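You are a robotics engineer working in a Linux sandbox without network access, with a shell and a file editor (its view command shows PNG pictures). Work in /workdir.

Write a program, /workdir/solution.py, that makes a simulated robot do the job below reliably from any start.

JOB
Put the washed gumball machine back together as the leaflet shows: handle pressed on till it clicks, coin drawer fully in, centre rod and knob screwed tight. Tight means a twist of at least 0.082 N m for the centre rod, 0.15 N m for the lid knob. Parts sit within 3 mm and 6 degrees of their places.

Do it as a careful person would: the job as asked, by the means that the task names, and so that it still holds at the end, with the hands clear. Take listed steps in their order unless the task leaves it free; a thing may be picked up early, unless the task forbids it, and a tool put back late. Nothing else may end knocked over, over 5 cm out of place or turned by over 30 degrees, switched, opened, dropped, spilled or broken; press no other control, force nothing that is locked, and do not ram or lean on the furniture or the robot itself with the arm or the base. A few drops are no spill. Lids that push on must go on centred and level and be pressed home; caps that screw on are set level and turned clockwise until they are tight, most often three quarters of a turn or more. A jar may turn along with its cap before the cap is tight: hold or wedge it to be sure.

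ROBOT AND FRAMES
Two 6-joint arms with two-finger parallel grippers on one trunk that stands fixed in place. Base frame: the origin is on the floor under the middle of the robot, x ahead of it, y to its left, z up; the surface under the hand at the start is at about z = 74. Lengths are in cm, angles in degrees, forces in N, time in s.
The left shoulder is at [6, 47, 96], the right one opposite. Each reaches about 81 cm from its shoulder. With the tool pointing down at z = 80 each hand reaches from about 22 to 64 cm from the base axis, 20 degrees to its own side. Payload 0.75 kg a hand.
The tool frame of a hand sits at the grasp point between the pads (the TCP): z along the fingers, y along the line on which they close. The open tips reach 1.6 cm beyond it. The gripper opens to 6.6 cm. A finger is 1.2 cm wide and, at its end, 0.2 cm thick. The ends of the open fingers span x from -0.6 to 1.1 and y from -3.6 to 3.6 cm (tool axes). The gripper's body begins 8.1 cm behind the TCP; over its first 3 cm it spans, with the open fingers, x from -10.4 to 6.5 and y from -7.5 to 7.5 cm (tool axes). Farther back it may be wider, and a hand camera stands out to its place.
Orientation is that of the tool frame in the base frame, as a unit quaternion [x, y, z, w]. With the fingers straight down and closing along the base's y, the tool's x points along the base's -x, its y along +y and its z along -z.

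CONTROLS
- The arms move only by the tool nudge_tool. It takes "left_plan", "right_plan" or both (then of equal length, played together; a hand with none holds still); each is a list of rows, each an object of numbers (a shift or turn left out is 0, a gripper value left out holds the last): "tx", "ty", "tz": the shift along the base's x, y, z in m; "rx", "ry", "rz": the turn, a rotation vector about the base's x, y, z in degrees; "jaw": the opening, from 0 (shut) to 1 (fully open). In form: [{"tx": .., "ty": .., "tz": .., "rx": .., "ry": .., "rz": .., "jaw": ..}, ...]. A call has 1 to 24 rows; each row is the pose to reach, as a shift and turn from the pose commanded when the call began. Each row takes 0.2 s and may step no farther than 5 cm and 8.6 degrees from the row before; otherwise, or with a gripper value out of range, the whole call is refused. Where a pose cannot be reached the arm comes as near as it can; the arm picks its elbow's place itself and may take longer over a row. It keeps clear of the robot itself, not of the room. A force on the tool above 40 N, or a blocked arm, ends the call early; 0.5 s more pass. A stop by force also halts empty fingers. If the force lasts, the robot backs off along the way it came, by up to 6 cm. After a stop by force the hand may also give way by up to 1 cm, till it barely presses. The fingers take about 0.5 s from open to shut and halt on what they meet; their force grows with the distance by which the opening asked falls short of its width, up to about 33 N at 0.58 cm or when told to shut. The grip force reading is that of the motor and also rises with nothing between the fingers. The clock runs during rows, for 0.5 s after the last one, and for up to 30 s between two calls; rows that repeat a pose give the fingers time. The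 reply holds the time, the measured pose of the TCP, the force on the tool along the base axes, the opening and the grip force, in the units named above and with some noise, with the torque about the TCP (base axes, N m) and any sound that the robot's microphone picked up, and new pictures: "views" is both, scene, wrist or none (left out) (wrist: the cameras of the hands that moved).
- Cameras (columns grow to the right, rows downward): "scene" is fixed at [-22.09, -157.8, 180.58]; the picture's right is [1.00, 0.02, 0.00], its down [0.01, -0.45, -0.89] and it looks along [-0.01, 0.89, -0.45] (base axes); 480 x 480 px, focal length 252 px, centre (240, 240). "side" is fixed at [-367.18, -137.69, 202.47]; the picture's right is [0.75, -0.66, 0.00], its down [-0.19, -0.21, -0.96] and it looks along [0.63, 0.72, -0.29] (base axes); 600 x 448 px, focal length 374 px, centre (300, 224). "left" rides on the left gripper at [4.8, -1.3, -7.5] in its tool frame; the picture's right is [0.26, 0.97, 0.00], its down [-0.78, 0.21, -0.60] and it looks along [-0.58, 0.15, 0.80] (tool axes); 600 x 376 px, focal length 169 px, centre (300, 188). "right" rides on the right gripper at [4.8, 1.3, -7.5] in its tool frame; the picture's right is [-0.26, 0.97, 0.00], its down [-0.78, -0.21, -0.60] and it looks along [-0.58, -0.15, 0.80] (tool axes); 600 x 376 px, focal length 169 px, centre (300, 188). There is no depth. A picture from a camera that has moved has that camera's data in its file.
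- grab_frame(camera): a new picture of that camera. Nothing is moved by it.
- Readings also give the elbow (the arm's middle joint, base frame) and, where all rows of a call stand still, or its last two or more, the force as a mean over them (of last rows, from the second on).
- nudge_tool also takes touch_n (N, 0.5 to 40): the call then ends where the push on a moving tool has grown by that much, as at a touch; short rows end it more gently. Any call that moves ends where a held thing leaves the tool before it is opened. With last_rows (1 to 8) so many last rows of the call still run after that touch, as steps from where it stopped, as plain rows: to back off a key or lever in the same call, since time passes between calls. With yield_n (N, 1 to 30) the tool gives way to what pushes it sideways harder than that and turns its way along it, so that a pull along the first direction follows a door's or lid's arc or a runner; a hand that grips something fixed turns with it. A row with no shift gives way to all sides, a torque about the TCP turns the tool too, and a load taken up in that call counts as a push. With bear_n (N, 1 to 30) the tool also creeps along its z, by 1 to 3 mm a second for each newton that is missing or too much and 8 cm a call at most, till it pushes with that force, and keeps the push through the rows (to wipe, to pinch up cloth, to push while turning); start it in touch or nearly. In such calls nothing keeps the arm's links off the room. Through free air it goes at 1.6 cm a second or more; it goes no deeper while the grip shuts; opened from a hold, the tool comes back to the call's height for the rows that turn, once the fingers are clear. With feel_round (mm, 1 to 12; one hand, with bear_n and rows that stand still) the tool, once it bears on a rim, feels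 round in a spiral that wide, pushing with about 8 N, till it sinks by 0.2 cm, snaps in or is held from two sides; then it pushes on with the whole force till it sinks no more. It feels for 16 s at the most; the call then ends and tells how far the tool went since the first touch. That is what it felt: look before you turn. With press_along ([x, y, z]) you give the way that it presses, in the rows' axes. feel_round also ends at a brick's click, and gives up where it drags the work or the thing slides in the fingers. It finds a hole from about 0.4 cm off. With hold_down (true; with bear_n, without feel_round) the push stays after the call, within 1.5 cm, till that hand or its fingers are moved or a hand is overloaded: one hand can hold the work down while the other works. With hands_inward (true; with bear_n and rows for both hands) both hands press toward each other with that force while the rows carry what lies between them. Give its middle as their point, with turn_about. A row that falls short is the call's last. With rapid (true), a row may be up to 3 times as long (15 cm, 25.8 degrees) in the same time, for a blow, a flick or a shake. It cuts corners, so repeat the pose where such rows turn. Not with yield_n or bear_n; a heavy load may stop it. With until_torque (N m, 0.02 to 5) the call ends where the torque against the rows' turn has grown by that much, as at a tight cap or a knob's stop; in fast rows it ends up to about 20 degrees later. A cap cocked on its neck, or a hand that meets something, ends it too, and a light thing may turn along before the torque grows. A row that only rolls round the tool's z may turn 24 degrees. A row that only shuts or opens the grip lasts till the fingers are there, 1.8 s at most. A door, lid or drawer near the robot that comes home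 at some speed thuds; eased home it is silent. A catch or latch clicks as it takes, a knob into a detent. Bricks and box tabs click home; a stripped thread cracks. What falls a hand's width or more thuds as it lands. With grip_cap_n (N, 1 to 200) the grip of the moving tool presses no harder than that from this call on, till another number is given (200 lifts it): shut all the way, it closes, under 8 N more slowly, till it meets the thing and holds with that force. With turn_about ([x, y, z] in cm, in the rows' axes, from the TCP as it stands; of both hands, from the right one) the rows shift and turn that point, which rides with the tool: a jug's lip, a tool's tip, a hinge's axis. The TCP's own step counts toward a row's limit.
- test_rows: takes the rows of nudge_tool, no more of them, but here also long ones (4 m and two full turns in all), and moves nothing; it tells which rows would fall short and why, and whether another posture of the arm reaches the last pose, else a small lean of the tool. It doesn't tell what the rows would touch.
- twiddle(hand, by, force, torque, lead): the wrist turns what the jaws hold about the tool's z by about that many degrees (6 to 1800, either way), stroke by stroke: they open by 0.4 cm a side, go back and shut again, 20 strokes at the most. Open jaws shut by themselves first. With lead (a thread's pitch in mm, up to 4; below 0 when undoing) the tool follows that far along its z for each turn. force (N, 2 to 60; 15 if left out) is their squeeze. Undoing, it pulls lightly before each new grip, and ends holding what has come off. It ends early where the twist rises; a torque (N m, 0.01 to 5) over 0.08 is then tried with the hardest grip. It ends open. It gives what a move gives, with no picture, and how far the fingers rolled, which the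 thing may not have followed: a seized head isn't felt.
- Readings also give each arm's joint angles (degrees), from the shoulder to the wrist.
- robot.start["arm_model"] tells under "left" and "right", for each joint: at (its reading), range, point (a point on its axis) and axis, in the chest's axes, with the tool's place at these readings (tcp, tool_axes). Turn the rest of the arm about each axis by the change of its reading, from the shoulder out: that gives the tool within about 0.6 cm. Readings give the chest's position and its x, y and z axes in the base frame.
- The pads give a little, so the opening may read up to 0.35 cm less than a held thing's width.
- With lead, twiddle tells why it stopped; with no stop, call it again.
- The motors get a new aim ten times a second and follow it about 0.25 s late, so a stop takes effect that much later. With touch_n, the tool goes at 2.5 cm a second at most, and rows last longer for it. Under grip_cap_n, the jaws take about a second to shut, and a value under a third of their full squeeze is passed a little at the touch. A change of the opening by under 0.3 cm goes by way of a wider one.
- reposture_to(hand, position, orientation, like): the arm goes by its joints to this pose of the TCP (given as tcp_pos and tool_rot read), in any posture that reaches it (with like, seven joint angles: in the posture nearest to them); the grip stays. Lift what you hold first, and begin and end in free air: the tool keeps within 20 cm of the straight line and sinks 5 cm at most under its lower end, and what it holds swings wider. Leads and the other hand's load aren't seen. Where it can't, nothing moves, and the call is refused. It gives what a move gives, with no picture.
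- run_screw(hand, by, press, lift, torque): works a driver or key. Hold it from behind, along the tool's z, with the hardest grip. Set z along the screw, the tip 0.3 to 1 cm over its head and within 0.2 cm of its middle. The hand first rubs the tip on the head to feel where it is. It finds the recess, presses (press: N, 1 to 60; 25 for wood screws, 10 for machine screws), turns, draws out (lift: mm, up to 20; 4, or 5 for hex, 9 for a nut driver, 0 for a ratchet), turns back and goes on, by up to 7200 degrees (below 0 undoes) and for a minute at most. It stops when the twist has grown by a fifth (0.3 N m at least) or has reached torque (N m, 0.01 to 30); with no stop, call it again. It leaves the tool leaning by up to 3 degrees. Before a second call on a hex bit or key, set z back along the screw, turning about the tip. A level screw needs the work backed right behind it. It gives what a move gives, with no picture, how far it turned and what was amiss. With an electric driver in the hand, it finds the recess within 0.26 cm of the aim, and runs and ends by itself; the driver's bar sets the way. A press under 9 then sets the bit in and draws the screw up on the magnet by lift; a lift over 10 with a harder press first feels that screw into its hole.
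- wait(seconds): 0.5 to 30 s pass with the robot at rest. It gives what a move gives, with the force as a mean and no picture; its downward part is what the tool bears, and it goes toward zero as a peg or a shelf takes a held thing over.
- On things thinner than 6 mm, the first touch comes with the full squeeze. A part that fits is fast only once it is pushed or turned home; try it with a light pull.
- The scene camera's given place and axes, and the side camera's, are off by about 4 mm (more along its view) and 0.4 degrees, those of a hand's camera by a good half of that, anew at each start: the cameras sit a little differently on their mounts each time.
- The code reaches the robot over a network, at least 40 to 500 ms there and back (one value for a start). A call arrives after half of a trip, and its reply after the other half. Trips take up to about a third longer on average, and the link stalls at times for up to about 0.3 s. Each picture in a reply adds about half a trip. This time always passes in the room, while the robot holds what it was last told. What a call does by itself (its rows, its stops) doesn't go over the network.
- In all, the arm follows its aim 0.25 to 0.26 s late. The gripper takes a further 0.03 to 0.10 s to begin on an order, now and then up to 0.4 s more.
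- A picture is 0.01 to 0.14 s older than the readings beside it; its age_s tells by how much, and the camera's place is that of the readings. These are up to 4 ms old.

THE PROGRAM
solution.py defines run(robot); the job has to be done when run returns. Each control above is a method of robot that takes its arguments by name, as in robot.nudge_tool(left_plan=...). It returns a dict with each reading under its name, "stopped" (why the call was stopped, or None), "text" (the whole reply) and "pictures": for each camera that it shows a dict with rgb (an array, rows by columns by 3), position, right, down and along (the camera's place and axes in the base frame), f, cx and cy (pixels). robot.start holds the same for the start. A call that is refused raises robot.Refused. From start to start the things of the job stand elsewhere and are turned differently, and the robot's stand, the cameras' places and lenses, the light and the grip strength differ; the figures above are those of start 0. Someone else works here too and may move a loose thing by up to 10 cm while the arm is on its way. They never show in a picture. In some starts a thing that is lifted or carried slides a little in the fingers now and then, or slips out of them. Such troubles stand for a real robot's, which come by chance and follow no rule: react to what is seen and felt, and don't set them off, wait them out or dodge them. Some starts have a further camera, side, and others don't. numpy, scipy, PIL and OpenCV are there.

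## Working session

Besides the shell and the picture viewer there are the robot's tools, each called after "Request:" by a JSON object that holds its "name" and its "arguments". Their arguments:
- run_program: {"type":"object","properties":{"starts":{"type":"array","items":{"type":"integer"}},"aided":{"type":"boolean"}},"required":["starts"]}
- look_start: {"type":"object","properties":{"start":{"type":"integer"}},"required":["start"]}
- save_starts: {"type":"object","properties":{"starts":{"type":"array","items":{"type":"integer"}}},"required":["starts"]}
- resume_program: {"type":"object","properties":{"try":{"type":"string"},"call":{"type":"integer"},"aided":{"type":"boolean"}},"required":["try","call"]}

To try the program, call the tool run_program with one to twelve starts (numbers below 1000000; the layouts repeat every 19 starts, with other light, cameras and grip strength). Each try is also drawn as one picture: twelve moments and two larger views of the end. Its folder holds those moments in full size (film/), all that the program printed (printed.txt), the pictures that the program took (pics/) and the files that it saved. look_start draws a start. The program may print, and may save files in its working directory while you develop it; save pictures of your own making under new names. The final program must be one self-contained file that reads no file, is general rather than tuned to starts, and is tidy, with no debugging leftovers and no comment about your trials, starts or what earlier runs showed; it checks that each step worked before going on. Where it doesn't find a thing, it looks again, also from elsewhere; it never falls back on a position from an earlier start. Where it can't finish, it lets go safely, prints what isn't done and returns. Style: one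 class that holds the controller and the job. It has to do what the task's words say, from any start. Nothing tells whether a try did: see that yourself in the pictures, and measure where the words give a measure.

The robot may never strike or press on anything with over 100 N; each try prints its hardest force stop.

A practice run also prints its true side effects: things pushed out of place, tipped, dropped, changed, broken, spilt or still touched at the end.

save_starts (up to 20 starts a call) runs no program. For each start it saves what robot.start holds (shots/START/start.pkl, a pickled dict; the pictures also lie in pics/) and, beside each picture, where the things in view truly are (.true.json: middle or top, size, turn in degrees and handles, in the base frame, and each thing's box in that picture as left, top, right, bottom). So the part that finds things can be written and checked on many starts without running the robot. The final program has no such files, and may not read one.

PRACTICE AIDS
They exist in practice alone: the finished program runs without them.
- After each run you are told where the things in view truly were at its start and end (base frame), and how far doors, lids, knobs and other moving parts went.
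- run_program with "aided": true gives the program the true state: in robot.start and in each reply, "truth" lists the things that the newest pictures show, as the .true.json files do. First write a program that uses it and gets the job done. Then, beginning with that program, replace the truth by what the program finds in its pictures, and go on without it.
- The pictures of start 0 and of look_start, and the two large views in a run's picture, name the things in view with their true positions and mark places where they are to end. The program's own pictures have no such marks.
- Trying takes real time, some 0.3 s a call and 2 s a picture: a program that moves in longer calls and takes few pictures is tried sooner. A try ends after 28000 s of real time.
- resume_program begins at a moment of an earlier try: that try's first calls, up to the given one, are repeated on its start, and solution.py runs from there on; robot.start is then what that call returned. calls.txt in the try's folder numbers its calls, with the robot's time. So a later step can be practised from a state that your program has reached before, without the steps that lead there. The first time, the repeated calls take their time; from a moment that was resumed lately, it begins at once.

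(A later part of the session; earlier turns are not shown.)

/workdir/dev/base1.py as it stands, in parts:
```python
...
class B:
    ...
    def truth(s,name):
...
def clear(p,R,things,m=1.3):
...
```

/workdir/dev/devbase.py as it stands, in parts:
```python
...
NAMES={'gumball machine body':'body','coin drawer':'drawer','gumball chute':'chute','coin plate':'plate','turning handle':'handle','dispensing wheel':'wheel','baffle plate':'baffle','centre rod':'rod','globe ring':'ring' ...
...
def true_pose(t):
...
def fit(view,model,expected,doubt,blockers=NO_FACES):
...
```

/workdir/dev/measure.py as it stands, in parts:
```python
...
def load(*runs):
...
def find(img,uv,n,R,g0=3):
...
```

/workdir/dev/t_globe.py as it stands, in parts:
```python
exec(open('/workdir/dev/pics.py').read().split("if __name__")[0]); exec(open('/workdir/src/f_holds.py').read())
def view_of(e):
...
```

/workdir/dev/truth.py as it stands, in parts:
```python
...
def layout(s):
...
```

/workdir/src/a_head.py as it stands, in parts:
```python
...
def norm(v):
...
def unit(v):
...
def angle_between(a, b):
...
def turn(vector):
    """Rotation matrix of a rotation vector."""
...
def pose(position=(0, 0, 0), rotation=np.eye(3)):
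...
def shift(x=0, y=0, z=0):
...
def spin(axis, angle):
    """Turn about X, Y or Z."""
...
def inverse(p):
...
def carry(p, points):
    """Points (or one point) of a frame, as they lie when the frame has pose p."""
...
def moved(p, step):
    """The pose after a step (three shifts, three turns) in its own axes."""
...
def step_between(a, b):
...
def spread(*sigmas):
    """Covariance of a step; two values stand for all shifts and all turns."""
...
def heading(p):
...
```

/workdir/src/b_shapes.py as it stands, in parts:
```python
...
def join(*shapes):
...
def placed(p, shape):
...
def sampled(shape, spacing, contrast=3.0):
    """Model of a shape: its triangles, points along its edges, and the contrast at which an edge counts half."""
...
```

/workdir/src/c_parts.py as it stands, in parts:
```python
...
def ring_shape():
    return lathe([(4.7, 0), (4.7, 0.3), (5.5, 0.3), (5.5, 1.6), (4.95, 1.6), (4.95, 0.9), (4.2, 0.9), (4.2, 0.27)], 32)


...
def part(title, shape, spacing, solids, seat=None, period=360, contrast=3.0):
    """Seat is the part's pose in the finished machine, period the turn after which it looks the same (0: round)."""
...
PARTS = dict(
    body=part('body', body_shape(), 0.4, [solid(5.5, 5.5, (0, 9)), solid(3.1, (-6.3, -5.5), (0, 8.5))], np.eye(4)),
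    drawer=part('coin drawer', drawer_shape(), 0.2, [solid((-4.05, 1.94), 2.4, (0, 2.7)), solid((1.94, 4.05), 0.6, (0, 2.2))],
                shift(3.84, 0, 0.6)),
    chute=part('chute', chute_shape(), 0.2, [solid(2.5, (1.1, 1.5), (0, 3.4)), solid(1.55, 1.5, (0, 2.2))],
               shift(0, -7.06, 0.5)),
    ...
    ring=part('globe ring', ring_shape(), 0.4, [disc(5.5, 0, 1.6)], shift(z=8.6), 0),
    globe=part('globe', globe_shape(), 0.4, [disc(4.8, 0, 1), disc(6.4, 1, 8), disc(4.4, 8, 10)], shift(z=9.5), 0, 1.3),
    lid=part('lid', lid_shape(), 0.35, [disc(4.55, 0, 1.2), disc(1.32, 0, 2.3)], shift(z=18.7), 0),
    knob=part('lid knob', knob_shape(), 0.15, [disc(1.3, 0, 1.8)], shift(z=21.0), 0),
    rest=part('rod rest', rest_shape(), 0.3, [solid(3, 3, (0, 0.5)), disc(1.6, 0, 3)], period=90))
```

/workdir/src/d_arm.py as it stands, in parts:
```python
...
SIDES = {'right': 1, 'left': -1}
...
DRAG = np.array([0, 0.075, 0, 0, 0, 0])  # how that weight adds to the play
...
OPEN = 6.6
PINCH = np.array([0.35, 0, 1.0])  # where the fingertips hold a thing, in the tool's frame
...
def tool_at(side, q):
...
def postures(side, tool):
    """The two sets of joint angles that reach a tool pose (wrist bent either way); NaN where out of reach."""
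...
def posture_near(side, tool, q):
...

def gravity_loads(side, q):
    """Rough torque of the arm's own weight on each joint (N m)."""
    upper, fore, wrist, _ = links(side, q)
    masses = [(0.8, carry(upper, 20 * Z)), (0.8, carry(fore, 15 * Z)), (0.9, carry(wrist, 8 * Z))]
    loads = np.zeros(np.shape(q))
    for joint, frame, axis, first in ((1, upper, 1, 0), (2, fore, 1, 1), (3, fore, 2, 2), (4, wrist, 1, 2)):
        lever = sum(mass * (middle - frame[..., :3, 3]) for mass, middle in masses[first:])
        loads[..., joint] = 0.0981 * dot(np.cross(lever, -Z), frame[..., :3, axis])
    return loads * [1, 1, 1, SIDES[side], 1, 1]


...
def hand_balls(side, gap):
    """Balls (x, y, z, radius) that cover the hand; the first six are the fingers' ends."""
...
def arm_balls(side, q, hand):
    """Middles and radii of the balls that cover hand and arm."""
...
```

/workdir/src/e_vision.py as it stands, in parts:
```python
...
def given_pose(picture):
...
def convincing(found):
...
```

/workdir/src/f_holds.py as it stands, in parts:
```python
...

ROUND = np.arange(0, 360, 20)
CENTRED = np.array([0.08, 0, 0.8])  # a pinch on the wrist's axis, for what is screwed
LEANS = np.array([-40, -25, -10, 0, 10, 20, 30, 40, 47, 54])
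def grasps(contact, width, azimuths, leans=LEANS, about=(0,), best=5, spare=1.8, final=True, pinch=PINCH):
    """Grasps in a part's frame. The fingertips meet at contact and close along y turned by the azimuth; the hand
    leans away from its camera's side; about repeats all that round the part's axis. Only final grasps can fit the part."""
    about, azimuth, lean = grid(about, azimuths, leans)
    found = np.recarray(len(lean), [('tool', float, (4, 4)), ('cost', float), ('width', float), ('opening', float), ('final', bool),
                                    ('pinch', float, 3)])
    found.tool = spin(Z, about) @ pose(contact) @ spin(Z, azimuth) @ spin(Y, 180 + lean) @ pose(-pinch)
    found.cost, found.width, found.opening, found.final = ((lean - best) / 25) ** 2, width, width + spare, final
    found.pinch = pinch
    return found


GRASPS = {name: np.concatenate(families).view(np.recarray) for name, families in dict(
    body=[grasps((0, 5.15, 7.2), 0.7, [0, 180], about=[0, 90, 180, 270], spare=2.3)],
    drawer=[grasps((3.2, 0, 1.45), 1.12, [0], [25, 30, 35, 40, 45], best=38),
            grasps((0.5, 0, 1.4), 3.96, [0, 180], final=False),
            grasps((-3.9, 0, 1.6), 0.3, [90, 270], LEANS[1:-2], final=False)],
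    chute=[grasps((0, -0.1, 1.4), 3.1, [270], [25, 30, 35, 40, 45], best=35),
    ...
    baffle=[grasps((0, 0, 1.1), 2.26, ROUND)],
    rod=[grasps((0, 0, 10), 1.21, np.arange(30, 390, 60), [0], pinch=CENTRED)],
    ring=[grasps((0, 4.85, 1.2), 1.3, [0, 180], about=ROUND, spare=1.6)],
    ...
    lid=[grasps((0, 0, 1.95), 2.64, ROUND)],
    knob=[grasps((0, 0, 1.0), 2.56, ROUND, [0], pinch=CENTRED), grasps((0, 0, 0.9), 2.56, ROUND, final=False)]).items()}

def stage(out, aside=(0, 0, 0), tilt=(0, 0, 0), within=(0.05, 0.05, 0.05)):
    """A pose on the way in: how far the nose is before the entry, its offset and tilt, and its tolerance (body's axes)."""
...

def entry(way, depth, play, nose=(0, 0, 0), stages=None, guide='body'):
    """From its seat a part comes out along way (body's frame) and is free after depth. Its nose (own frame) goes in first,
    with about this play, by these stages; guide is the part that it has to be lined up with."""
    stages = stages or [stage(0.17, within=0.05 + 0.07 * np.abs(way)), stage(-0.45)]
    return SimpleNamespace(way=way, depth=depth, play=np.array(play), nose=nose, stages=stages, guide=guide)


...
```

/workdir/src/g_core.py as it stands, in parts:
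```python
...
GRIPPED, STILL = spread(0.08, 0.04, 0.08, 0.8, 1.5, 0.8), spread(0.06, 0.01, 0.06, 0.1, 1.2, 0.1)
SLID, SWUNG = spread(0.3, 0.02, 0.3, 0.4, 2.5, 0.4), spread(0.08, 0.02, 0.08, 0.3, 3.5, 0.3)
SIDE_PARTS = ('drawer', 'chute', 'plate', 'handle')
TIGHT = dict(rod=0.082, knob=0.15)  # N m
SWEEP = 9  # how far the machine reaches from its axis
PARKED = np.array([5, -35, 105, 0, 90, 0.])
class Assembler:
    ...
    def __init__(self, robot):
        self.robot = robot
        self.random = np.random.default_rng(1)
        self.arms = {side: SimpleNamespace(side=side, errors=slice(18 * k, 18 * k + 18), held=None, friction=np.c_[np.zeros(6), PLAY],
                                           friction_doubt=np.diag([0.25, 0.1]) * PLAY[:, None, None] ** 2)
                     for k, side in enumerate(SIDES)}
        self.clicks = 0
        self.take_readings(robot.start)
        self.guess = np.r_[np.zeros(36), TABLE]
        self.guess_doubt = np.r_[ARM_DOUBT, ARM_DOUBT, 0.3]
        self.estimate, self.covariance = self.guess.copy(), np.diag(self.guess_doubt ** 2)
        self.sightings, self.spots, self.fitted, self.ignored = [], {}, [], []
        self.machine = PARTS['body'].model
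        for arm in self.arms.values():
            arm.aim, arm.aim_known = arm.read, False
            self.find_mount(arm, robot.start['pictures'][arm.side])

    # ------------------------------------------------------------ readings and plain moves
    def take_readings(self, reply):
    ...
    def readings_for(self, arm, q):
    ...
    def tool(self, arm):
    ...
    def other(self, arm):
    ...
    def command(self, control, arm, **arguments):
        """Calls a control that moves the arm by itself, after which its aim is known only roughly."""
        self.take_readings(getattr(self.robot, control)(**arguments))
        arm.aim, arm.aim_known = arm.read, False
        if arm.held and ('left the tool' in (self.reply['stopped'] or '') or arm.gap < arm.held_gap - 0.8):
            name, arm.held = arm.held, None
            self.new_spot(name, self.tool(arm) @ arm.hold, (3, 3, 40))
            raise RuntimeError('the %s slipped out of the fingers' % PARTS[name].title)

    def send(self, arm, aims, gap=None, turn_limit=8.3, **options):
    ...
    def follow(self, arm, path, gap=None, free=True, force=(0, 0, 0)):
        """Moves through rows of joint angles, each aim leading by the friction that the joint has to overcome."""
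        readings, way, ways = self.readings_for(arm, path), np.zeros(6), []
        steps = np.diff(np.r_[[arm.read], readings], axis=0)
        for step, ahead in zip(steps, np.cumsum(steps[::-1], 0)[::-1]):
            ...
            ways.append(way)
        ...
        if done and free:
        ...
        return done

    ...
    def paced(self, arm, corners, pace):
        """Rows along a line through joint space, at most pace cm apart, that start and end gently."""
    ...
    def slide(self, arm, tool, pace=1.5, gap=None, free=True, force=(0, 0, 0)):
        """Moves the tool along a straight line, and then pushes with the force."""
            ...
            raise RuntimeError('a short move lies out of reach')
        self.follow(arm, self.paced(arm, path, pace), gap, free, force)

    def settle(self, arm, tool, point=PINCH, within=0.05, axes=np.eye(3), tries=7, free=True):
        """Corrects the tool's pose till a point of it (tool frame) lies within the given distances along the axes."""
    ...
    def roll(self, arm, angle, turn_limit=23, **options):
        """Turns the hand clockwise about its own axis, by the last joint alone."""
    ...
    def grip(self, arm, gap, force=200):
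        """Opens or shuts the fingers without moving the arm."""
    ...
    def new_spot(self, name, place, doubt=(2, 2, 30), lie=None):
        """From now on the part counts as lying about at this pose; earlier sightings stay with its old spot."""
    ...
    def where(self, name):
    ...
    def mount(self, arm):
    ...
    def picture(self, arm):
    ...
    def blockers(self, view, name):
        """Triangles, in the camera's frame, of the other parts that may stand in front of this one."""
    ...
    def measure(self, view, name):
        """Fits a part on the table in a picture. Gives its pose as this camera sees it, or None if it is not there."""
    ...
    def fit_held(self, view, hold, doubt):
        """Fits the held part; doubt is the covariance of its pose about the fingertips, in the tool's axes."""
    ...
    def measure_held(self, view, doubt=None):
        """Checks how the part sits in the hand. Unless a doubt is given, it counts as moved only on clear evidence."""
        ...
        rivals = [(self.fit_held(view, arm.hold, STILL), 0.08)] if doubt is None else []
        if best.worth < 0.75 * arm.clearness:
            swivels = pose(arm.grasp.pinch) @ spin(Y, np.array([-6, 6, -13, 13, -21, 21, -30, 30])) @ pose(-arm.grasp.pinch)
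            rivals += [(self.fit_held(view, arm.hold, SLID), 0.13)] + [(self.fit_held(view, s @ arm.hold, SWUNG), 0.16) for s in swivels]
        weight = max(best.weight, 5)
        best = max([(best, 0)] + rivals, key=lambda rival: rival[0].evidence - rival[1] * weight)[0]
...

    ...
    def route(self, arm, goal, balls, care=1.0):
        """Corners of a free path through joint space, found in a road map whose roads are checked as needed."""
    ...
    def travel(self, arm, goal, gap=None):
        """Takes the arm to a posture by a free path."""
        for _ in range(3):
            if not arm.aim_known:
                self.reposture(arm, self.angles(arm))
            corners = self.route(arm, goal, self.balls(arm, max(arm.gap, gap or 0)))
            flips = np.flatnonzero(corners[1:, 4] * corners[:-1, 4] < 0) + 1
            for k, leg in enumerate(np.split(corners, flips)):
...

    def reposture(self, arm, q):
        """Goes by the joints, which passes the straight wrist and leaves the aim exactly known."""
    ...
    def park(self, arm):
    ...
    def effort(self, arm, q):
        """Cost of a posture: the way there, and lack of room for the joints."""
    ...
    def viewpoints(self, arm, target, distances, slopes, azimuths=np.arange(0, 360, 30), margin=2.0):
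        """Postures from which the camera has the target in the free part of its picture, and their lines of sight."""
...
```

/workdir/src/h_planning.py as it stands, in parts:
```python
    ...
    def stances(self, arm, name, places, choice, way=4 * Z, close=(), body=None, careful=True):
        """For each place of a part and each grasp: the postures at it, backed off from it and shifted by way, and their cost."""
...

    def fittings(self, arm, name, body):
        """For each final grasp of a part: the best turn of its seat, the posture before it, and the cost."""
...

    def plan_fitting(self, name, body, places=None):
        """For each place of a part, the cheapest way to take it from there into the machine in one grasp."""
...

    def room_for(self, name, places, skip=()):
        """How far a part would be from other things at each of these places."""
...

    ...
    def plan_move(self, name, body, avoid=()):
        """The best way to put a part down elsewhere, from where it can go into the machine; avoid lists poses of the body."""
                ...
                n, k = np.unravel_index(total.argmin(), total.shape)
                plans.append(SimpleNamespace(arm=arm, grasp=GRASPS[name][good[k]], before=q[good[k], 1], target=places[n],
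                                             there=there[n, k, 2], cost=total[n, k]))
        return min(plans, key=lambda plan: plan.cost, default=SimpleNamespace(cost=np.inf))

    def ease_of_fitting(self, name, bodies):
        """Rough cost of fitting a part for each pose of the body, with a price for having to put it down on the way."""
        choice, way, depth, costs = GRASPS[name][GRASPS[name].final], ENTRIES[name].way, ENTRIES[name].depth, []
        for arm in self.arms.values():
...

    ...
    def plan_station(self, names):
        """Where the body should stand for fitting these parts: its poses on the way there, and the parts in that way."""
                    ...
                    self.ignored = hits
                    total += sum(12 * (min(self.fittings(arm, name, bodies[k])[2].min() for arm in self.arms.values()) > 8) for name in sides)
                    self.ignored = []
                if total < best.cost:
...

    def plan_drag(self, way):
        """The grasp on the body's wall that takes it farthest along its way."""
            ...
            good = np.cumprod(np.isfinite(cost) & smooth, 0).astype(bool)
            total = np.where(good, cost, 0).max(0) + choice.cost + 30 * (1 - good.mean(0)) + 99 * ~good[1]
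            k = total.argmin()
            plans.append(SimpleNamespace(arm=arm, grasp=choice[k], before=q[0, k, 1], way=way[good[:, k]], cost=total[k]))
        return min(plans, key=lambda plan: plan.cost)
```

```bash
cd /workdir; cat > /tmp/e.py <<'E'
import sys; sys.path.insert(0,'/workdir/dev'); from sub import *
sub('src/c_parts.py',"shift(z=9.5), 0, 1.3)","shift(z=9.3), 0, 1.3)")
sub('src/c_parts.py',"shift(z=18.7)","shift(z=18.6)")
sub('src/c_parts.py',"shift(z=21.0)","shift(z=20.9)")
sub('src/c_parts.py',"(4.95, 0.9), (4.2, 0.9), (4.2, 0.27)","(4.95, 0.7), (4.2, 0.7), (4.2, 0.27)")
sub('src/f_holds.py',"""                                    ('pinch', float, 3)])""","""                                    ('pinch', float, 3), ('about', float), ('lean', float)])""")
sub('src/f_holds.py',"    found.pinch = pinch\n","    found.pinch, found.about, found.lean = pinch, about, lean\n")
sub('src/f_holds.py',"""    rod=[grasps((0, 0, 10), 1.21, np.arange(30, 390, 60), [0], pinch=CENTRED)],""",
"""    rod=[grasps((0, 0, 10), 1.21, FLATS, [0], best=0, pinch=CENTRED), grasps((0, 0, 10), 1.21, FLATS, [30, 40, 47, 54, 62], best=-10)],""")
sub('src/f_holds.py',"ROUND = np.arange(0, 360, 20)\n","ROUND, FLATS = np.arange(0, 360, 20), np.arange(30, 390, 60)\n")
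sub('src/f_holds.py',"grasps((0, 0, 1.0), 2.56, ROUND, [0], pinch=CENTRED)","grasps((0, 0, 1.05), 2.56, ROUND, [0], pinch=CENTRED)")
cut('src/f_holds.py',"def entry(",None,'''def entry(way, gates, play, clear=0, nose=(0, 0, 0), stages=None, guide='body', spare=1.2):
    """From its seat a part comes out along way (body's frame); it passes narrow places at the gates and is free beyond
    them and clear. Its nose (own frame) goes in first, with about this play, by these stages. Guide is the part that
    it has to be lined up with, and spare how far the fingers may open on it."""
    stages = stages or [stage(0.17, within=0.05 + 0.07 * np.abs(way)), stage(-0.45)]
    return SimpleNamespace(way=way, gates=gates, play=np.array(play), clear=max([clear] + gates), nose=nose, stages=stages,
                           guide=guide, spare=spare)


DOWN_THE_FACE = [stage(0.75, (0, -0.25, 0), within=(0.2, 0.15, 0.3)), stage(0.25, (0, -0.25, 0), within=(0.15, 0.15, 0.12)),
                 stage(0.2, (0, 0.1, 0), within=(0.04, 0.17, 0.12)), stage(-0.4, (0, 0.1, 0))]
CORNER_FIRST = [stage(0.2, (0, -0.2, -0.22), (0, -9, 4.5), (0.15, 0.1, 0.1)), stage(-0.2, (0, -0.2, -0.22), (0, -9, 4.5), (0.1, 0.2, 0.2)),
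                stage(-0.2, (0, 0.25, 0.3), (0, -9, 4.5), (0.15, 0.25, 0.3)), stage(-0.85, (0, 0.25, 0.3), (0, -7, 3))]
EDGE_FIRST = [stage(0.25, (0, -0.55, 0), (-5, 0, 0), (0.1, 0.15, 0.15)), stage(-0.3, (0, -0.55, 0), (-5, 0, 0), (0.15, 0.2, 0.15)),
              stage(-0.35, (0, 0.4, 0), (-5, 0, 0), (0.2, 0.35, 0.2)), stage(-0.9, (0, 0.3, 0))]
LEVEL = (0.11, 0.11, 0)
ENTRIES = dict(
    drawer=entry(X, [5.71], (0, 0.1, 0.1), nose=(-4.05, 1.98, 2.19), stages=CORNER_FIRST),
    chute=entry(Z, [8], (0.12, 0, 0), nose=(0, 1.5, 0), stages=DOWN_THE_FACE),
    plate=entry(Z, [4.6], (0.12, 0, 0), nose=(0, -2.4, 0), stages=DOWN_THE_FACE, spare=0.4),
    handle=entry(-Y, [0.9], (0.08, 0, 0.08), stages=[stage(0.4, within=(0.05, 0.15, 0.05)), stage(-0.6)], guide='plate'),
    wheel=entry(Z, [2.8, 2], LEVEL), baffle=entry(Z, [0.8], LEVEL), rod=entry(Z, [2.1], LEVEL),
    ring=entry(Z, [0.4], LEVEL, 13.4), globe=entry(Z, [0.9], (0.2, 0.2, 0), 12.7, (0, 4.8, 0), EDGE_FIRST),
    lid=entry(Z, [2, 0.7], LEVEL, 3, guide='rod'), knob=entry(Z, [], LEVEL, 0.7, guide='rod'))
THREADS = dict(rod=SimpleNamespace(start=0.6, tight=0.082), knob=SimpleNamespace(start=0.7, tight=0.15))  # cm, N m
HANGING = ('ring', 'globe')  # held by their wall, so that they sag in the fingers


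def symmetries(name):
    """The turns of the body's frame that leave the part's seat as it is."""
    seat = PARTS[name].seat
    return seat @ spin(Z, np.arange(0, 360, PARTS[name].period or 20)) @ inverse(seat)
''')
sub('src/g_core.py',"TIGHT = dict(rod=0.082, knob=0.15)  # N m\n","")
sub('src/g_core.py',"""        if best.worth < 0.75 * arm.clearness:
            swivels = pose(arm.grasp.pinch) @ spin(Y, np.array([-6, 6, -13, 13, -21, 21, -30, 30])) @ pose(-arm.grasp.pinch)
            rivals += [(self.fit_held(view, arm.hold, SLID), 0.13)] + [(self.fit_held(view, s @ arm.hold, SWUNG), 0.16) for s in swivels]
""","""
        def swivelled(axis, angles):
            return pose(arm.grasp.pinch) @ spin(axis, np.outer(angles, (1, -1)).ravel()) @ pose(-arm.grasp.pinch) @ arm.hold

        if arm.held in HANGING:
            rivals += [(self.fit_held(view, hold, GRIPPED), 0.04) for hold in swivelled(X, [1, 3, 5.5, 8])]
        if best.worth < 0.75 * arm.clearness:
            rivals += [(self.fit_held(view, arm.hold, SLID), 0.13)]
            rivals += [(self.fit_held(view, hold, SWUNG), 0.16) for hold in swivelled(Y, [6, 13, 21, 30])]
""")
sub('src/g_core.py',"""        self.follow(arm, self.paced(arm, path, pace), gap, free, force)
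""","""        return self.follow(arm, self.paced(arm, path, pace), gap, free, force)
""")
sub('src/g_core.py',"""        readings, way, ways = self.readings_for(arm, path), np.zeros(6), []
""","""        if not arm.aim_known:
            self.reposture(arm, self.angles(arm))
        readings, way, ways = self.readings_for(arm, path), np.zeros(6), []
""")
sub('src/g_core.py',"""            if not arm.aim_known:
                self.reposture(arm, self.angles(arm))
            corners = self.route(""","""            corners = self.route(""")
sub('src/g_core.py',"""            self.new_spot(name, self.tool(arm) @ arm.hold, (3, 3, 40))
            raise RuntimeError('the %s slipped out of the fingers' % PARTS[name].title)
""","""            self.new_spot(name, self.tool(arm) @ arm.hold)
            self.lose(name, 'slipped out of the fingers')

    def lose(self, name, why):
        """Ends the step; the part has to be found again."""
        self.lost.add(name)
        raise RuntimeError('the %s %s' % (PARTS[name].title, why))
""")
sub('src/g_core.py',"self.sightings, self.spots, self.fitted, self.ignored = [], {}, [], []","self.sightings, self.spots, self.fitted, self.ignored, self.lost = [], {}, [], [], set()")
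sub('src/g_core.py',"held=None, friction","held=None, job=None, friction")
cut('src/h_planning.py',"    def fittings(","    def room_for(",'''    def takings(self, arm, name, places, choice):
        """Stances for taking a part from the table, or from where it lies askew in the machine."""
        if self.in_machine(name):
            return self.stances(arm, name, places, choice, self.way_out(name), ['body'] + self.fitted)
        return self.stances(arm, name, places, choice, self.way_out(name), ['rest'])

    def in_machine(self, name):
        there = (inverse(self.where('body')) @ self.where(name))[:3, 3]
        return name != 'body' and there[2] > 0.3 and norm(there[:2]) < SWEEP + 2

    def way_out(self, name):
        """The shift that frees a part from where it lies."""
        if not self.in_machine(name):
            return Z * (5 if name == 'rod' else 3)
        body, door = self.where('body'), ENTRIES[name]
        out = (inverse(body) @ self.where(name) - PARTS[name].seat)[:3, 3] @ door.way
        return body[:3, :3] @ door.way * max(door.clear + 2 - out, 2)

    def fittings(self, arm, name, body):
        """For each final grasp of a part: the best turn of its seat, the posture before it, and the cost."""
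        choice, door, turns, seat = GRASPS[name][GRASPS[name].final], ENTRIES[name], symmetries(name), PARTS[name].seat
        machine = ['body'] + self.fitted
        q, cost = self.stances(arm, name, body @ turns @ seat, choice, body[:3, :3] @ door.way * (door.clear + 2), machine, body)
        cost[self.room_for(name, body @ pose(np.outer([0, 0.5, 1], door.way) * (door.clear + 2)) @ seat, machine).min() < 0.4] = np.inf
        cost += np.nan_to_num(stiffness_cost(q[..., 0, :]) / 2)
        if name in THREADS:
            cost += np.nan_to_num(SIDES[arm.side] * q[..., 0, 5] / 150 + 1) * (choice.lean == 0)
        best, each = cost.argmin(0), np.arange(len(choice))
        return turns[best], q[best, each, 2], cost[best, each] + choice.cost

    def plan_fitting(self, name, body, places=None):
        """For each place of a part, the cheapest way to take it from there into the machine in one grasp."""
        places, choice = self.where(name)[None] if places is None else places, GRASPS[name][GRASPS[name].final]
        plans = [SimpleNamespace(cost=np.inf)] * len(places)
        for arm in self.arms.values():
            turns, there, cost = self.fittings(arm, name, body)
            cost += [self.setbacks.count((arm.side, grasp.tool.tobytes())) for grasp in choice]
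            good = np.flatnonzero(np.isfinite(cost))
            q, total = self.takings(arm, name, places, choice[good]) if len(good) else ((), ())
            for n, row in enumerate(total):
                k = (row + cost[good]).argmin()
                if row[k] + cost[good[k]] < plans[n].cost:
                    plans[n] = SimpleNamespace(arm=arm, grasp=choice[good[k]], before=q[n, k, 1], skew=0, turn=turns[good[k]],
                                               there=there[good[k]], cost=row[k] + cost[good[k]])
        return plans

''')
sub('src/h_planning.py',"""        for arm in self.arms.values():
            q, cost = (v[0] for v in self.stances(arm, name, self.where(name)[None], GRASPS[name]))
            cost += GRASPS[name].cost
""","""        for arm, skew in product(self.arms.values(), (0, -22, 22) if name in SIDE_PARTS else (0,)):
            q, cost = (v[0] for v in self.takings(arm, name, (self.where(name) @ spin(Z, skew))[None], GRASPS[name]))
            cost += GRASPS[name].cost + abs(skew) / 6
            cost[(norm(carry(GRASPS[name].tool, PINCH)[:, :2]) > 1.7) & bool(skew)] = np.inf
""")
sub('src/h_planning.py',"before=q[good[k], 1], target=places[n],\n                                             there","before=q[good[k], 1], skew=skew,\n                                             target=places[n], there")
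sub('src/h_planning.py',"""        choice, way, depth, costs = GRASPS[name][GRASPS[name].final], ENTRIES[name].way, ENTRIES[name].depth, []""","""        choice, way, depth, costs = GRASPS[name][GRASPS[name].final], ENTRIES[name].way, ENTRIES[name].clear, []""")
sub('src/h_planning.py',"""            total = np.where(good, cost, 0).max(0)""","""            total = np.where(good, cost + stiffness_cost(q[:, :, 0]), 0).max(0)""")
sub('src/h_planning.py',"before=q[0, k, 1], way=way","before=q[0, k, 1], skew=0, way=way")
sub('src/d_arm.py',"def gravity_loads(",'''def stiffness_cost(q):
    """Cost of pushing or pulling with a nearly stretched arm, whose friction reads as a great force."""
    return 8 * np.exp((38 - q[..., 2]) / 10)


def gravity_loads(''')
sub('src/g_core.py',"        self.machine = PARTS['body'].model\n","        self.machine, self.setbacks = PARTS['body'].model, []\n")
E
python /tmp/e.py
cat > src/i_handling.py <<'E'

    # ------------------------------------------------------------ picking up and putting down

    def sight(self, arm, name, doubt=None, needed=True):
        """Takes a picture and gives the part's pose; doubt tells how far it may have been pushed since the last look."""
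        if doubt:
            self.new_spot(name, self.where(name), doubt)
        view = arm.view = self.picture(arm)
        if arm.held:
            self.check_held(view)
        place = self.measure(view, name)
        if place is None and needed:
            self.lose(name, 'is not where it was')
        return self.where(name) if place is None else place

    def check_held(self, view, doubt=None):
        arm = self.arms[view.side]
        if not self.measure_held(view, doubt) and arm.gap < 0.6 * arm.held_gap:
            name, arm.held = arm.held, None
            self.lose(name, 'is not in the hand')

    def take(self, name, plan):
        """Shuts the fingers on a part."""
        arm, grasp = plan.arm, plan.grasp
        if not self.other(arm).held:
            self.park(self.other(arm))
        self.travel(arm, plan.before, grasp.opening)
        for back in (1.8, 0):
            place = self.sight(arm, name) @ spin(Z, plan.skew)
            self.slide(arm, place @ grasp.tool @ shift(z=-back))
        self.settle(arm, place @ grasp.tool, within=0.08, tries=5)
        self.grip(arm, 0)
        arm.grasp = grasp
        if not max(-0.45, 0.05 - grasp.width) < arm.gap - grasp.width < (1 if name == 'body' else 0.35):
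            self.lose(name, 'was missed')
        pinch = pose(grasp.pinch)
        astray = step_between(pinch, inverse(self.tool(arm)) @ place @ grasp.tool @ pinch)
        if name != 'body':
            astray *= (1, 0, 1, 0, 1, 0)  # the fingers centre and square a light part
        arm.hold = moved(pinch, astray) @ inverse(grasp.tool @ pinch)
        arm.held, arm.held_gap, arm.clearness = name, arm.gap, 0.6

    def pick(self, name, plan):
        arm, way = plan.arm, self.way_out(name)
        if not self.in_machine(name):
            self.homes[name] = self.where(name)
        self.take(name, plan)
        self.slide(arm, pose(way) @ self.tool(arm), pace=1, free=False)
        self.check_held(self.picture(arm), GRIPPED)

    def let_go(self, arm, spare=1.8, back=4):
        """Takes the load off the arm, opens the fingers and backs off."""
        self.follow(arm, self.angles(arm)[None], free=False)
        arm.held = arm.job = None
        self.grip(arm, arm.gap + spare)
        self.slide(arm, self.tool(arm) @ shift(z=-back), free=False)

    def put_down(self, arm, target, near):
        """Stands the held part on the table; near is a posture like the one needed above the target."""
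        name = arm.held
        self.travel(arm, posture_near(arm.side, shift(z=3) @ target @ inverse(arm.hold), near))
        self.check_held(self.picture(arm))
        self.slide(arm, shift(z=0.5) @ target @ inverse(arm.hold), pace=1)
        self.slide(arm, shift(z=-0.2) @ target @ inverse(arm.hold), pace=0.3, free=False)
        self.new_spot(name, self.tool(arm) @ arm.hold, (0.4, 0.4, 4), np.eye(4))
        self.let_go(arm)
        self.sight(arm, name)

    def move(self, name, plan):
        """Puts a part down elsewhere on the table."""
        if not np.isfinite(plan.cost):
            raise RuntimeError('the %s is out of reach' % PARTS[name].title)
        self.pick(name, plan)
        self.put_down(plan.arm, plan.target, plan.there)

    def drag(self, plan):
        """Draws the body over the table by its wall; it is too heavy to lift."""
        arm = plan.arm
        self.take('body', plan)
        for leg in np.array_split(plan.way[1:], -(-len(plan.way[1:]) // 5)):
            hold, path = arm.hold, [self.angles(arm)]
            for place in leg:
                path.append(posture_near(arm.side, place @ inverse(hold), path[-1]))
            going = self.follow(arm, self.paced(arm, np.array(path), 1), free=False)
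            if not (self.measure_held(self.picture(arm), spread(0.3, 0.3, 0.1, 1.5, 1.5, 6)) and going):
                break
        now = self.tool(arm) @ arm.hold
        if 0.7 < norm((leg[-1] - now)[:2, 3]) < 3:
            self.slide(arm, shift(*1.6 * (leg[-1] - now)[:2, 3]) @ self.tool(arm), pace=1, free=False)
        self.new_spot('body', self.tool(arm) @ arm.hold, (0.6, 0.6, 6))
        self.let_go(arm, 2)
        self.sight(arm, 'body')

    def bring_body(self, names):
        """Clears the way and drags the body to where these parts are easy to fit."""
        for _ in range(5):
            station = self.plan_station(names)
            if len(station.way) < 2:
                return
            for name in station.hits:
                self.move(name, self.plan_move(name, station.way[-1], station.way))
            plan = self.plan_drag(station.way)
            if len(plan.way) < 2:
                raise RuntimeError('the body is out of reach')
            self.drag(plan)
            if norm((self.where('body') - station.way[-1])[:2, 3]) < 1.5 and abs(heading(inverse(self.where('body')) @ station.way[-1])) < 10:
                return

    def fetch(self, name):
        """Picks a part up so that it can be fitted, putting it down in a better place first if need be."""
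        for limit in (7, 10, 14, np.inf):
            plan = self.plan_fitting(name, self.where('body'))[0]
            if plan.cost < limit or name == 'rod':
                break
            detour = self.plan_move(name, self.where('body'))
            if plan.cost < detour.cost + 2:
                break
            self.move(name, detour)
        if not np.isfinite(plan.cost):
            raise RuntimeError('no grasp takes the %s into the machine' % PARTS[name].title)
        self.setbacks.append((plan.arm.side, plan.grasp.tool.tobytes()))
        self.pick(name, plan)
        plan.name, plan.door, plan.seat, plan.arm.job = name, ENTRIES[name], PARTS[name].seat, plan
        plan.arm.hold = plan.arm.hold @ spin(Z, plan.grasp.about)
        plan.turn = plan.turn @ plan.seat @ spin(Z, plan.grasp.about) @ inverse(plan.seat)
        return plan
E
cat > src/j_fitting.py <<'E'

    # ------------------------------------------------------------ putting parts in
    # A job holds the arm, the part's name, its entry (door) and seat, and the body's frame as that arm's camera sees it,
    # with the turn that suits the hand.

    def aimed(self, job, out, aside=0, tilt=(0, 0, 0)):
        """The tool's pose that has the held part this far out of its seat."""
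        nose = carry(job.seat, job.door.nose)
        return job.body @ pose(nose + job.door.way * out + aside, turn(tilt)) @ pose(-nose) @ job.seat @ inverse(job.arm.hold)

    def offset(self, job, point=(0, 0, 0)):
        """Where a point of the held part is from its place in the seat, in the body's axes."""
        return carry(inverse(job.body) @ self.tool(job.arm) @ job.arm.hold, point) - carry(job.seat, point)

    def fit_in_machine(self, view, name, place, doubt):
        """Fits a part that should have this pose on or in the machine."""
        camera = self.camera(view)
        found = fit(view, PARTS[name].model, inverse(camera) @ place, doubt, self.blockers(view, name))
        found.place = camera @ found.seen
        return found

    def review(self, job, doubt=(0.15, 0.15, 1.2)):
        """Looks at the held part and the machine."""
        body, guide = self.sight(job.arm, 'body', doubt, needed=job.name not in HANGING), job.door.guide
        if guide != 'body':
            found = self.fit_in_machine(job.arm.view, guide, body @ PARTS[guide].seat, spread(0.08, 0.4))
            if found.worth > 0.4:
                body = found.place @ inverse(PARTS[guide].seat)
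        job.body = body @ job.turn

    def present(self, job):
        """Brings the held part up to its entry."""
        arm, door, first = job.arm, job.door, job.door.stages[0]
        job.body = self.where('body') @ job.turn
        self.travel(arm, posture_near(arm.side, self.aimed(job, door.clear + 2), job.there))
        self.review(job, None)
        last = max(door.gates, default=door.clear) + first.out + 0.4
        for out in [last + 2.5] * (door.clear > last + 3) + [last]:
            self.slide(arm, self.aimed(job, out, first.aside, first.tilt), pace=1)
            self.review(job, None)

    def attempts(self, job, gate, count=16):
        """Lines the part up before a gate, each time a little aside of the last, and gives that offset."""
        arm, door, first = job.arm, job.door, job.door.stages[0]
        for attempt in range(count):
            a, b = 0.55 * attempt ** 0.55 * np.array([np.cos(2.4 * attempt), np.sin(2.4 * attempt)])
            aside = door.play * (a * np.roll(door.way, 1) + b * np.roll(door.way, 2))
            for step in door.stages[:-1]:
                self.settle(arm, self.aimed(job, gate + step.out, aside + step.aside, step.tilt), carry(arm.hold, door.nose),
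                            step.within, job.body[:3, :3], free=step is first)
            yield aside
            self.slide(arm, self.aimed(job, gate + first.out + 0.3, aside + first.aside, first.tilt), pace=0.5, free=False)
        raise RuntimeError('the %s does not go in' % PARTS[job.name].title)

    def enter(self, job, gate):
        """Tries a gate with short, light pushes till the part goes in."""
        last = job.door.stages[-1]
        for aside in self.attempts(job, gate):
            self.slide(job.arm, self.aimed(job, gate + last.out, aside + last.aside, last.tilt), pace=0.2, free=False)
            self.review(job)
            if self.offset(job) @ job.door.way < gate + max(0.45 * last.out, -0.55):
                return
            if gate < 1 and job.name != 'globe':
                self.stir(job, gate + last.out)
                if self.offset(job) @ job.door.way < gate + 0.45 * last.out:
                    return

    def stir(self, job, out):
        """Moves a flat part round in a small spiral while it bears on the machine, so that it drops in."""
        arm, angles = job.arm, np.linspace(0, 4 * np.pi, 17)[1:]
        asides = 0.3 * np.sin(angles / 4)[:, None] * np.c_[np.cos(angles), np.sin(angles), 0 * angles]
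        tools = np.array([self.aimed(job, out, aside) for aside in asides])
        self.follow(arm, posture_near(arm.side, tools, self.angles(arm)), free=False)
        self.review(job)

    def push_home(self, job):
        """Slides the part along its way till it stops in its seat."""
        out = self.offset(job) @ job.door.way
        for stop in [s for s in (6, 4, 2, 0.6) if s < out - 0.6] + [-0.3, -0.6, -1]:
            self.slide(job.arm, self.aimed(job, stop), pace=0.4, free=False)
            self.review(job, (0.25, 0.25, 2))
            if stop < 0 and self.offset(job) @ job.door.way < 0.15 - 0.1 * stop:
                return
        if self.offset(job) @ job.door.way > 0.6:
            raise RuntimeError('the %s sticks on its way in' % PARTS[job.name].title)

    def plan_brace(self, arm, body, busy):
        """How this arm can hold the body by its wall while the other one has the posture busy."""
        choice = GRASPS['body'][GRASPS['body'].tool[:, 1, 3] > -3]
        q, cost = (v[0] for v in self.stances(arm, 'body', body[None], choice, Z, self.fitted, body))
        cost += choice.cost + 3 * (np.abs(choice.tool[:, 0, 3]) > 3)
        theirs, sizes = arm_balls(self.other(arm).side, busy, hand_balls(self.other(arm).side, 4))
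        for k in np.flatnonzero(np.isfinite(cost)):
            own, radii = arm_balls(arm.side, q[k], hand_balls(arm.side, 3))
            cost[k] += np.inf if (norm(own[..., None, :] - theirs) - sizes - radii[:, None]).min() < 3 else 0
        k = cost.argmin()
        return SimpleNamespace(arm=arm, grasp=choice[k], before=q[k, 1], skew=0, cost=cost[k])

    def press_on(self, job):
        """Presses the handle on till it clicks, while the other hand holds the body."""
        arm, helper, clicks = job.arm, self.other(job.arm), self.clicks
        brace = self.plan_brace(helper, self.where('body'), self.angles(arm))
        if not np.isfinite(brace.cost):
            raise RuntimeError('the other hand cannot hold the body')
        self.take('body', brace)
        helper.held = None
        self.review(job, (0.3, 0.3, 3))
        for aside in self.attempts(job, job.door.gates[0]):
            self.slide(arm, self.aimed(job, 0.3, aside), pace=0.2, free=False)
            for force in (5, 9, 14):
                if self.clicks == clicks:
                    self.slide(arm, self.aimed(job, 0, aside), pace=0.3, free=False, force=-force * job.body[:3, :3] @ job.door.way)
            if self.clicks > clicks:
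                break
            self.follow(arm, self.angles(arm)[None], free=False)
            self.review(job, (0.3, 0.3, 3))
        self.let_go(arm, job.door.spare)
        self.let_go(helper, 2)
        self.park(helper)

    # ------------------------------------------------------------ screwing

    def twist(self, arm):
        """The clockwise torque that the hand exerts, with the wrist's friction in it."""
        readings = []
        for _ in range(4):
            self.take_readings(self.robot.wait(seconds=0.5))
            readings.append(-np.array(self.reply[arm.side + '_moment']) @ self.tool(arm)[:3, 2])
        return np.mean(readings)

    def bear_down(self, arm, force):
        self.follow(arm, self.angles(arm)[None], free=False, force=-force * Z)

    def stroke(self, arm):
        """Turns the gripped part as far as the wrist goes. Tells whether it ran freely."""
        return self.roll(arm, 160 - SIDES[arm.side] * arm.read[5], 8.3, until_torque=0.09)

    def unwind(self, arm):
        self.roll(arm, -60 * int((SIDES[arm.side] * arm.read[5] + 165) / 60))

    def start_thread(self, job):
        """Sets the part on its thread and turns it, till a light pull shows that it has caught."""
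        arm, thread = job.arm, THREADS[job.name]
        for aside in self.attempts(job, thread.start, 8):
            self.slide(arm, self.aimed(job, thread.start - 0.3, aside), pace=0.2, free=False)
            self.bear_down(arm, 5)
            self.stroke(arm)
            self.bear_down(arm, 0)
            before = self.tool(arm)
            self.slide(arm, shift(z=0.7) @ before, pace=0.3, free=False)
            if (self.tool(arm) - before)[2, 3] < 0.38:
                return
            self.unwind(arm)
            self.face(job)

    def face(self, job):
        """Takes the turn of the seat from the hand, which has rolled."""
        job.turn = spin(Z, heading(inverse(self.where('body')) @ self.tool(job.arm) @ job.arm.hold))
        self.review(job, (0.3, 0.3, 4))

    def regrip(self, job, out):
        """Opens the fingers, turns the hand back and takes the part again, which stands this far out of its seat."""
        arm, name, hold = job.arm, job.name, job.arm.hold
        self.bear_down(arm, 0)
        arm.held = None
        self.grip(arm, arm.gap + 1.3)
        self.unwind(arm)
        self.face(job)
        found = self.fit_in_machine(arm.view, name, job.body @ shift(z=out) @ job.seat, spread(0.1, 0.1, 0.15, 0.3, 0.3, 3))
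        middle = carry(found.place if found.worth > 0.4 else job.body @ job.seat, Z * job.grasp.tool[2, 3])
        arm.hold = inverse(job.grasp.tool) @ spin(Z, heading(job.grasp.tool @ hold))
        goal = self.aimed(job, max(out - 0.15, 0.25))
        goal[:2, 3] += middle[:2] - carry(goal, CENTRED * (1, 1, 0))[:2]
        self.settle(arm, goal, CENTRED, (0.07, 0.07, 0.12), tries=4)
        self.grip(arm, 0)
        if not -0.3 < arm.gap - job.grasp.width < 0.3:
            self.lose(name, 'is not on its thread')
        arm.held = name

    def tighten(self, job):
        """Turns the part on in small steps while bearing down on it, so that the machine stands still. Tells whether it is tight."""
        arm, wanted = job.arm, THREADS[job.name].tight * 1.3 + 0.06
        self.bear_down(arm, 14)
        for step in range(14):
            self.roll(arm, 2.5, 1)
            torque = self.twist(arm)
            if torque > wanted or (step > 3 and torque < 0.085):
                break
        return torque > wanted

    def screw(self, job):
        """Screws the part down, stroke by stroke, till it is tight."""
        self.start_thread(job)
        for strokes in range(1, 16):
            out = max(0.5 - 0.085 * strokes, 0)
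            self.regrip(job, out)
            self.bear_down(job.arm, 3)
            if not self.stroke(job.arm):
                self.regrip(job, out)
                if self.tighten(job):
                    return
        raise RuntimeError('the %s does not get tight' % PARTS[job.name].title)

    # ------------------------------------------------------------ one part after the other

    def locate_in_machine(self, view, name, body):
        """Fits a part that has been let go at its seat, allowing for its lying askew or part of the way out."""
        door, seat = ENTRIES[name], PARTS[name].seat
        tilts = [turn(6 * way) for way in (X, -X, Y, -Y)] if name not in SIDE_PARTS else []
        guesses = [pose(door.way * out) @ seat for out in (0, 0.6, 1.2)] + [pose(Z * 0.45) @ seat @ pose(rotation=t) for t in tilts]
        fits = [self.fit_in_machine(view, name, body @ guess, spread(0.12, 1.5)) for guess in guesses]
        return max(fits, key=lambda found: found.evidence + 0.06 * found.weight * (found is fits[0]))

    def is_seated(self, job):
        """Looks whether the part sits in its place, if need be from elsewhere. If it lies askew, that becomes its spot."""
        arm, name = job.arm, job.name
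        for look in range(3):
            if look:
                self.look_at(arm, carry(job.body @ job.seat, Z), job.body[:3, :3] @ job.door.way if name in SIDE_PARTS else None)
            self.fitted.append(name)
            self.update_machine()
            body = self.sight(arm, 'body', (0.3, 0.3, 3), needed=False) @ job.turn
            self.fitted.pop()
            self.update_machine()
            found = self.locate_in_machine(arm.view, name, body)
            miss = step_between(body @ job.seat, found.place)
            if convincing(found) and norm(miss[:3]) < 0.3 and norm(miss[3:5]) < 3.5:
                return True
        if not convincing(found):
            self.lose(name, 'is not in its place')
        place = self.where('body') @ job.turn @ inverse(body) @ found.place
        self.new_spot(name, place, (0.2, 0.2, 2), spin(Z, -heading(place)) @ shift(*-place[:2, 3], -self.estimate[36]) @ place)
        return False

    def update_machine(self):
        self.machine = sampled(join(PARTS['body'].shape, *[placed(PARTS[n].seat, PARTS[n].shape) for n in self.fitted]), 0.4)

    def look_at(self, arm, target, facing=None):
        """Takes the camera to a new place from which it sees the target; facing is the way that the target shows."""
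        q, eyes = self.viewpoints(arm, target, [15, 19, 24], [30, 45, 60, 75])
        if not len(q):
            raise RuntimeError('there is no way to look at the machine')
        sight, now = unit(eyes - target), unit(carry(self.tool(arm), arm.mount[:3, 3]) - target)
        cost = self.effort(arm, q) + 0.15 * norm(eyes - target) + 4 * (angle_between(sight, now) < 25)
        self.travel(arm, q[(cost if facing is None else cost - 3 * sight @ facing).argmin()], OPEN)

    def install(self, name):
        """Takes a part from where it lies to its place in the machine."""
        job = self.fetch(name)
        arm = job.arm
        self.present(job)
        if name == 'handle':
            self.press_on(job)
        else:
            for gate in job.door.gates:
                self.enter(job, gate)
            if name not in THREADS:
                self.push_home(job)
            else:
                self.screw(job if job.grasp.lean == 0 else self.straighten(job))
            self.let_go(job.arm, job.door.spare, 6 if name == 'rod' else 4)
        if not self.is_seated(job):
            raise RuntimeError('the %s lies askew' % PARTS[name].title)
        self.fitted.append(name)
        self.update_machine()

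    def straighten(self, job):
        """Stands the rod on its post and takes it again from straight above."""
        start = THREADS['rod'].start
        self.settle(job.arm, self.aimed(job, start + 0.2), job.arm.hold[:3, 3], (0.05, 0.05, 0.12))
        self.slide(job.arm, self.aimed(job, start - 0.3), pace=0.2, free=False)
        self.new_spot('rod', job.body @ job.seat, (0.2, 0.2, 3), shift(z=job.seat[2, 3] + start))
        self.let_go(job.arm, back=5)
        upright, plans = GRASPS['rod'][GRASPS['rod'].lean == 0], []
        for arm in self.arms.values():
            q, cost = (v[0] for v in self.stances(arm, 'rod', self.where('rod')[None], upright, Z, ['body'] + self.fitted))
            cost += np.nan_to_num(SIDES[arm.side] * q[:, 0, 5] / 100 + stiffness_cost(q[:, 0]))
            plans.append((cost.min(), arm, upright[cost.argmin()], q[cost.argmin(), 1]))
        cost, job.arm, job.grasp, job.before = min(plans, key=lambda plan: plan[0])
        if not np.isfinite(cost):
            raise RuntimeError('the centre rod cannot be reached from above')
        self.take('rod', job)
        job.arm.job = job
        self.face(job)
        return job
E
cat > src/y_job.py <<'E'

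    # ------------------------------------------------------------ the job

    def free_hand(self, arm):
        """Stands a held part back where it came from, or leaves it in the machine, and takes the hand away."""
        job, name = arm.job, arm.held
        if job and name and hasattr(job, 'body') and norm(self.offset(job)) < job.door.clear + 1.5:
            if name == 'rod':
                self.slide(arm, self.aimed(job, THREADS['rod'].start), pace=0.4, free=False)
            else:
                self.slide(arm, self.aimed(job, job.door.clear + 2), pace=0.7, free=False)
        if name not in (None, 'body', 'rod'):
            target = self.homes[name]
            self.put_down(arm, target, postures(arm.side, shift(z=3) @ target @ inverse(arm.hold))[0])
        elif np.abs(self.angles(arm) - PARKED).max() > 8:
            if name:
                self.lost.add(name)
                self.new_spot(name, self.tool(arm) @ arm.hold)
            self.let_go(arm, 1.5, 3)

    def persist(self, step, *arguments):
        """Does a step; after a setback it frees the hands, looks for what was lost and tries again."""
        for tries_left in range(5, -1, -1):
            try:
                if tries_left < 5:
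                    for arm in sorted(self.arms.values(), key=lambda arm: bool(arm.held)):
                        self.free_hand(arm)
                    for name in sorted(self.lost, key=list(PARTS).index):
                        self.find(name)
                        self.lost.discard(name)
                return step(*arguments)
            except (RuntimeError, self.robot.Refused) as trouble:
                self.report(trouble)
                if not tries_left:
                    raise

    def report(self, trouble):
        print('Setback: %s.' % trouble)

    def assemble(self):
        self.persist(self.survey)
        for names in STAGES:
            self.persist(self.bring_body, names)
            for name in names:
                self.persist(self.install, name)
        for arm in self.arms.values():
            self.persist(self.park, arm)
E
python - <<'E'
import sys; sys.path.insert(0,'/workdir/dev'); from sub import *
sub('src/g_core.py',"self.machine, self.setbacks = PARTS['body'].model, []","self.machine, self.setbacks, self.homes = PARTS['body'].model, [], {}")
sub('src/g_core.py',"SWEEP = 9 ","STAGES = (['drawer'], ['chute', 'plate', 'handle'], ['wheel', 'baffle', 'rod', 'ring', 'globe', 'lid', 'knob'])\nSWEEP = 9 ")
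sub('src/h_planning.py',"""                    total += sum(12 * (min(self.fittings(arm, name, bodies[k])[2].min() for arm in self.arms.values()) > 8) for name in sides)
""","""                    total += sum(12 * (min(self.best_fitting(arm, name, bodies[k]) for arm in self.arms.values()) > 8) for name in sides)
""")
sub('src/h_planning.py',"""            cost += np.nan_to_num(SIDES[arm.side] * q[..., 0, 5] / 150 + 1) * (choice.lean == 0)
""","""            cost += np.nan_to_num(SIDES[arm.side] * q[..., 0, 5] / 150 + 1) * (choice.lean == 0)
        if name == 'handle':
            for n, k in zip(*np.nonzero(np.isfinite(cost))):
                cost[n, k] += max(self.plan_brace(self.other(arm), body, q[n, k, 0]).cost - 6, 0)
""")
sub('src/h_planning.py',"    def plan_fitting(","""    def best_fitting(self, arm, name, body):
        return self.fittings(arm, name, body)[2].min()

    def plan_fitting(""")
E
cat > dev/plantest.py <<'E'
# planning only, on the true layouts
import sys,time,pickle
src=''.join(open(f).read() for f in sorted(__import__('glob').glob('/workdir/src/[a-y]_*.py')))+open('/workdir/dev/devbase.py').read()
exec(compile(src,'all','exec')); sys.path.insert(0,'/workdir/dev'); from truth import layout
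class P(Assembler):
    def find_mount(s,arm,p): arm.mount=inverse(tool_at(arm.side,arm.read))@given_pose(p)
    def move(s,name,plan):
        if not np.isfinite(plan.cost): raise RuntimeError('no move '+name)
        out.append('mv:%s(%s %.0f%s)'%(name,plan.arm.side[0],plan.cost,'k'*bool(plan.skew))); s.new_spot(name,plan.target)
    def drag(s,plan): e=plan.way[-1]; out.append('DRAG(%s %.0f,%.0f,%.0f c%.0f)'%(plan.arm.side[0],e[0,3],e[1,3],heading(e),plan.cost)); s.new_spot('body',e)
    def pick(s,name,plan): plan.arm.hold=np.eye(4); out.append('%s:%s%.0f'%(name[:3],plan.arm.side[0],plan.cost))
def make(n):
    me=P(SimpleNamespace(start=pickle.load(open(f'/workdir/shots/{n}/start.pkl','rb'))))
    T=layout(n)
    for k,v in T.items():
        if k in PARTS: me.new_spot(k,true_pose(v),lie=shift(z=.9*(k=='rod')))
    if 'rest' not in T: me.new_spot('rest',true_pose(T['rod']),lie=np.eye(4))
    me.backdrop=true_backdrop(T['leaflet']) if 'leaflet' in T else shift(max(me.where(n)[0,3] for n in me.spots)+9,0,74)@spin(Y,25); area(me); return me
if __name__=='__main__':
  for n in eval(sys.argv[1]):
    t=time.time(); out=[]; me=make(n); b=me.where('body'); out.append('(%.0f,%.0f,%.0f)'%(b[0,3],b[1,3],heading(b)))
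    for names in STAGES:
        names=[k for k in names if k in me.spots]
        try: me.bring_body(names)
        except RuntimeError as e: out.append('!!'+str(e))
        except KeyError: pass
        for k in names:
            try: me.fetch(k)
            except RuntimeError as e: out.append('!!'+str(e))
            me.fitted.append(k)
    print(n,' '.join(out),'%.0fs'%(time.time()-t),flush=True)
E
cat >> dev/devbase.py <<'E'
def area(me): me.work_area=cv2.convexHull(np.array([me.where(n)[:2,3] for n in me.spots]+[(35,-15),(35,15)],np.float32))
def true_backdrop(t): return shift(t['centre'][0]-7,0,74)@spin(Y,25)
E
export OMP_NUM_THREADS=1; python - <<'E'
exec(open('/workdir/dev/truth.py').read())
for n in range(19):
    T=layout(n); l=T.get('leaflet'); print(n,l and (l['centre'],l['yaw'],l['size'],l['tilt']),max(v['centre'][0] for k,v in T.items() if k!='leaflet'),[k for k in NAMES.values() if k not in T])
E
```

```text
0 None 62.7 ['knob', 'leaflet']
1 None 62.7 ['rest', 'leaflet']
2 None 70.0 ['leaflet']
3 None 60.1 ['leaflet']
4 ([78.4, 6.1, 87.3], -86.0, [42.0, 19.3, 26.5], 0) 65.7 []
5 None 69.2 ['rest', 'leaflet']
6 None 69.5 ['leaflet']
7 None 69.3 ['rest', 'leaflet']
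8 None 74.6 ['rest', 'leaflet']
9 None 58.8 ['leaflet']
10 None 64.5 ['knob', 'leaflet']
11 None 70.0 ['rest', 'leaflet']
12 None 63.7 ['baffle', 'leaflet']
13 None 73.5 ['leaflet']
14 None 68.6 ['drawer', 'leaflet']
15 None 60.3 ['leaflet']
16 None 64.4 ['leaflet']
17 None 67.2 ['leaflet']
18 None 65.8 ['leaflet']  File "/tmp/e.py", line 72
    ""","""            self.new_spot(name, self.tool(arm) @ arm.hold)
        ^^^^^^^^^^^^^^^^^^^^^^^^^^^^^^^^^^^^^^^^^^^^^^^^^^^^^^^^^^^^^
SyntaxError: invalid syntax. Perhaps you forgot a comma?
Traceback (most recent call last):
  File "<stdin>", line 2, in <module>
  File "/workdir/dev/sub.py", line 2, in sub
    f='/workdir/'+f; s=open(f).read(); assert a in s,(f,a[:70]); open(f,'w').write(s.replace(a,b,c))
                                              ^^^^^^
AssertionError: ('/workdir/src/g_core.py', "self.machine, self.setbacks = PARTS['body'].model, []")
```

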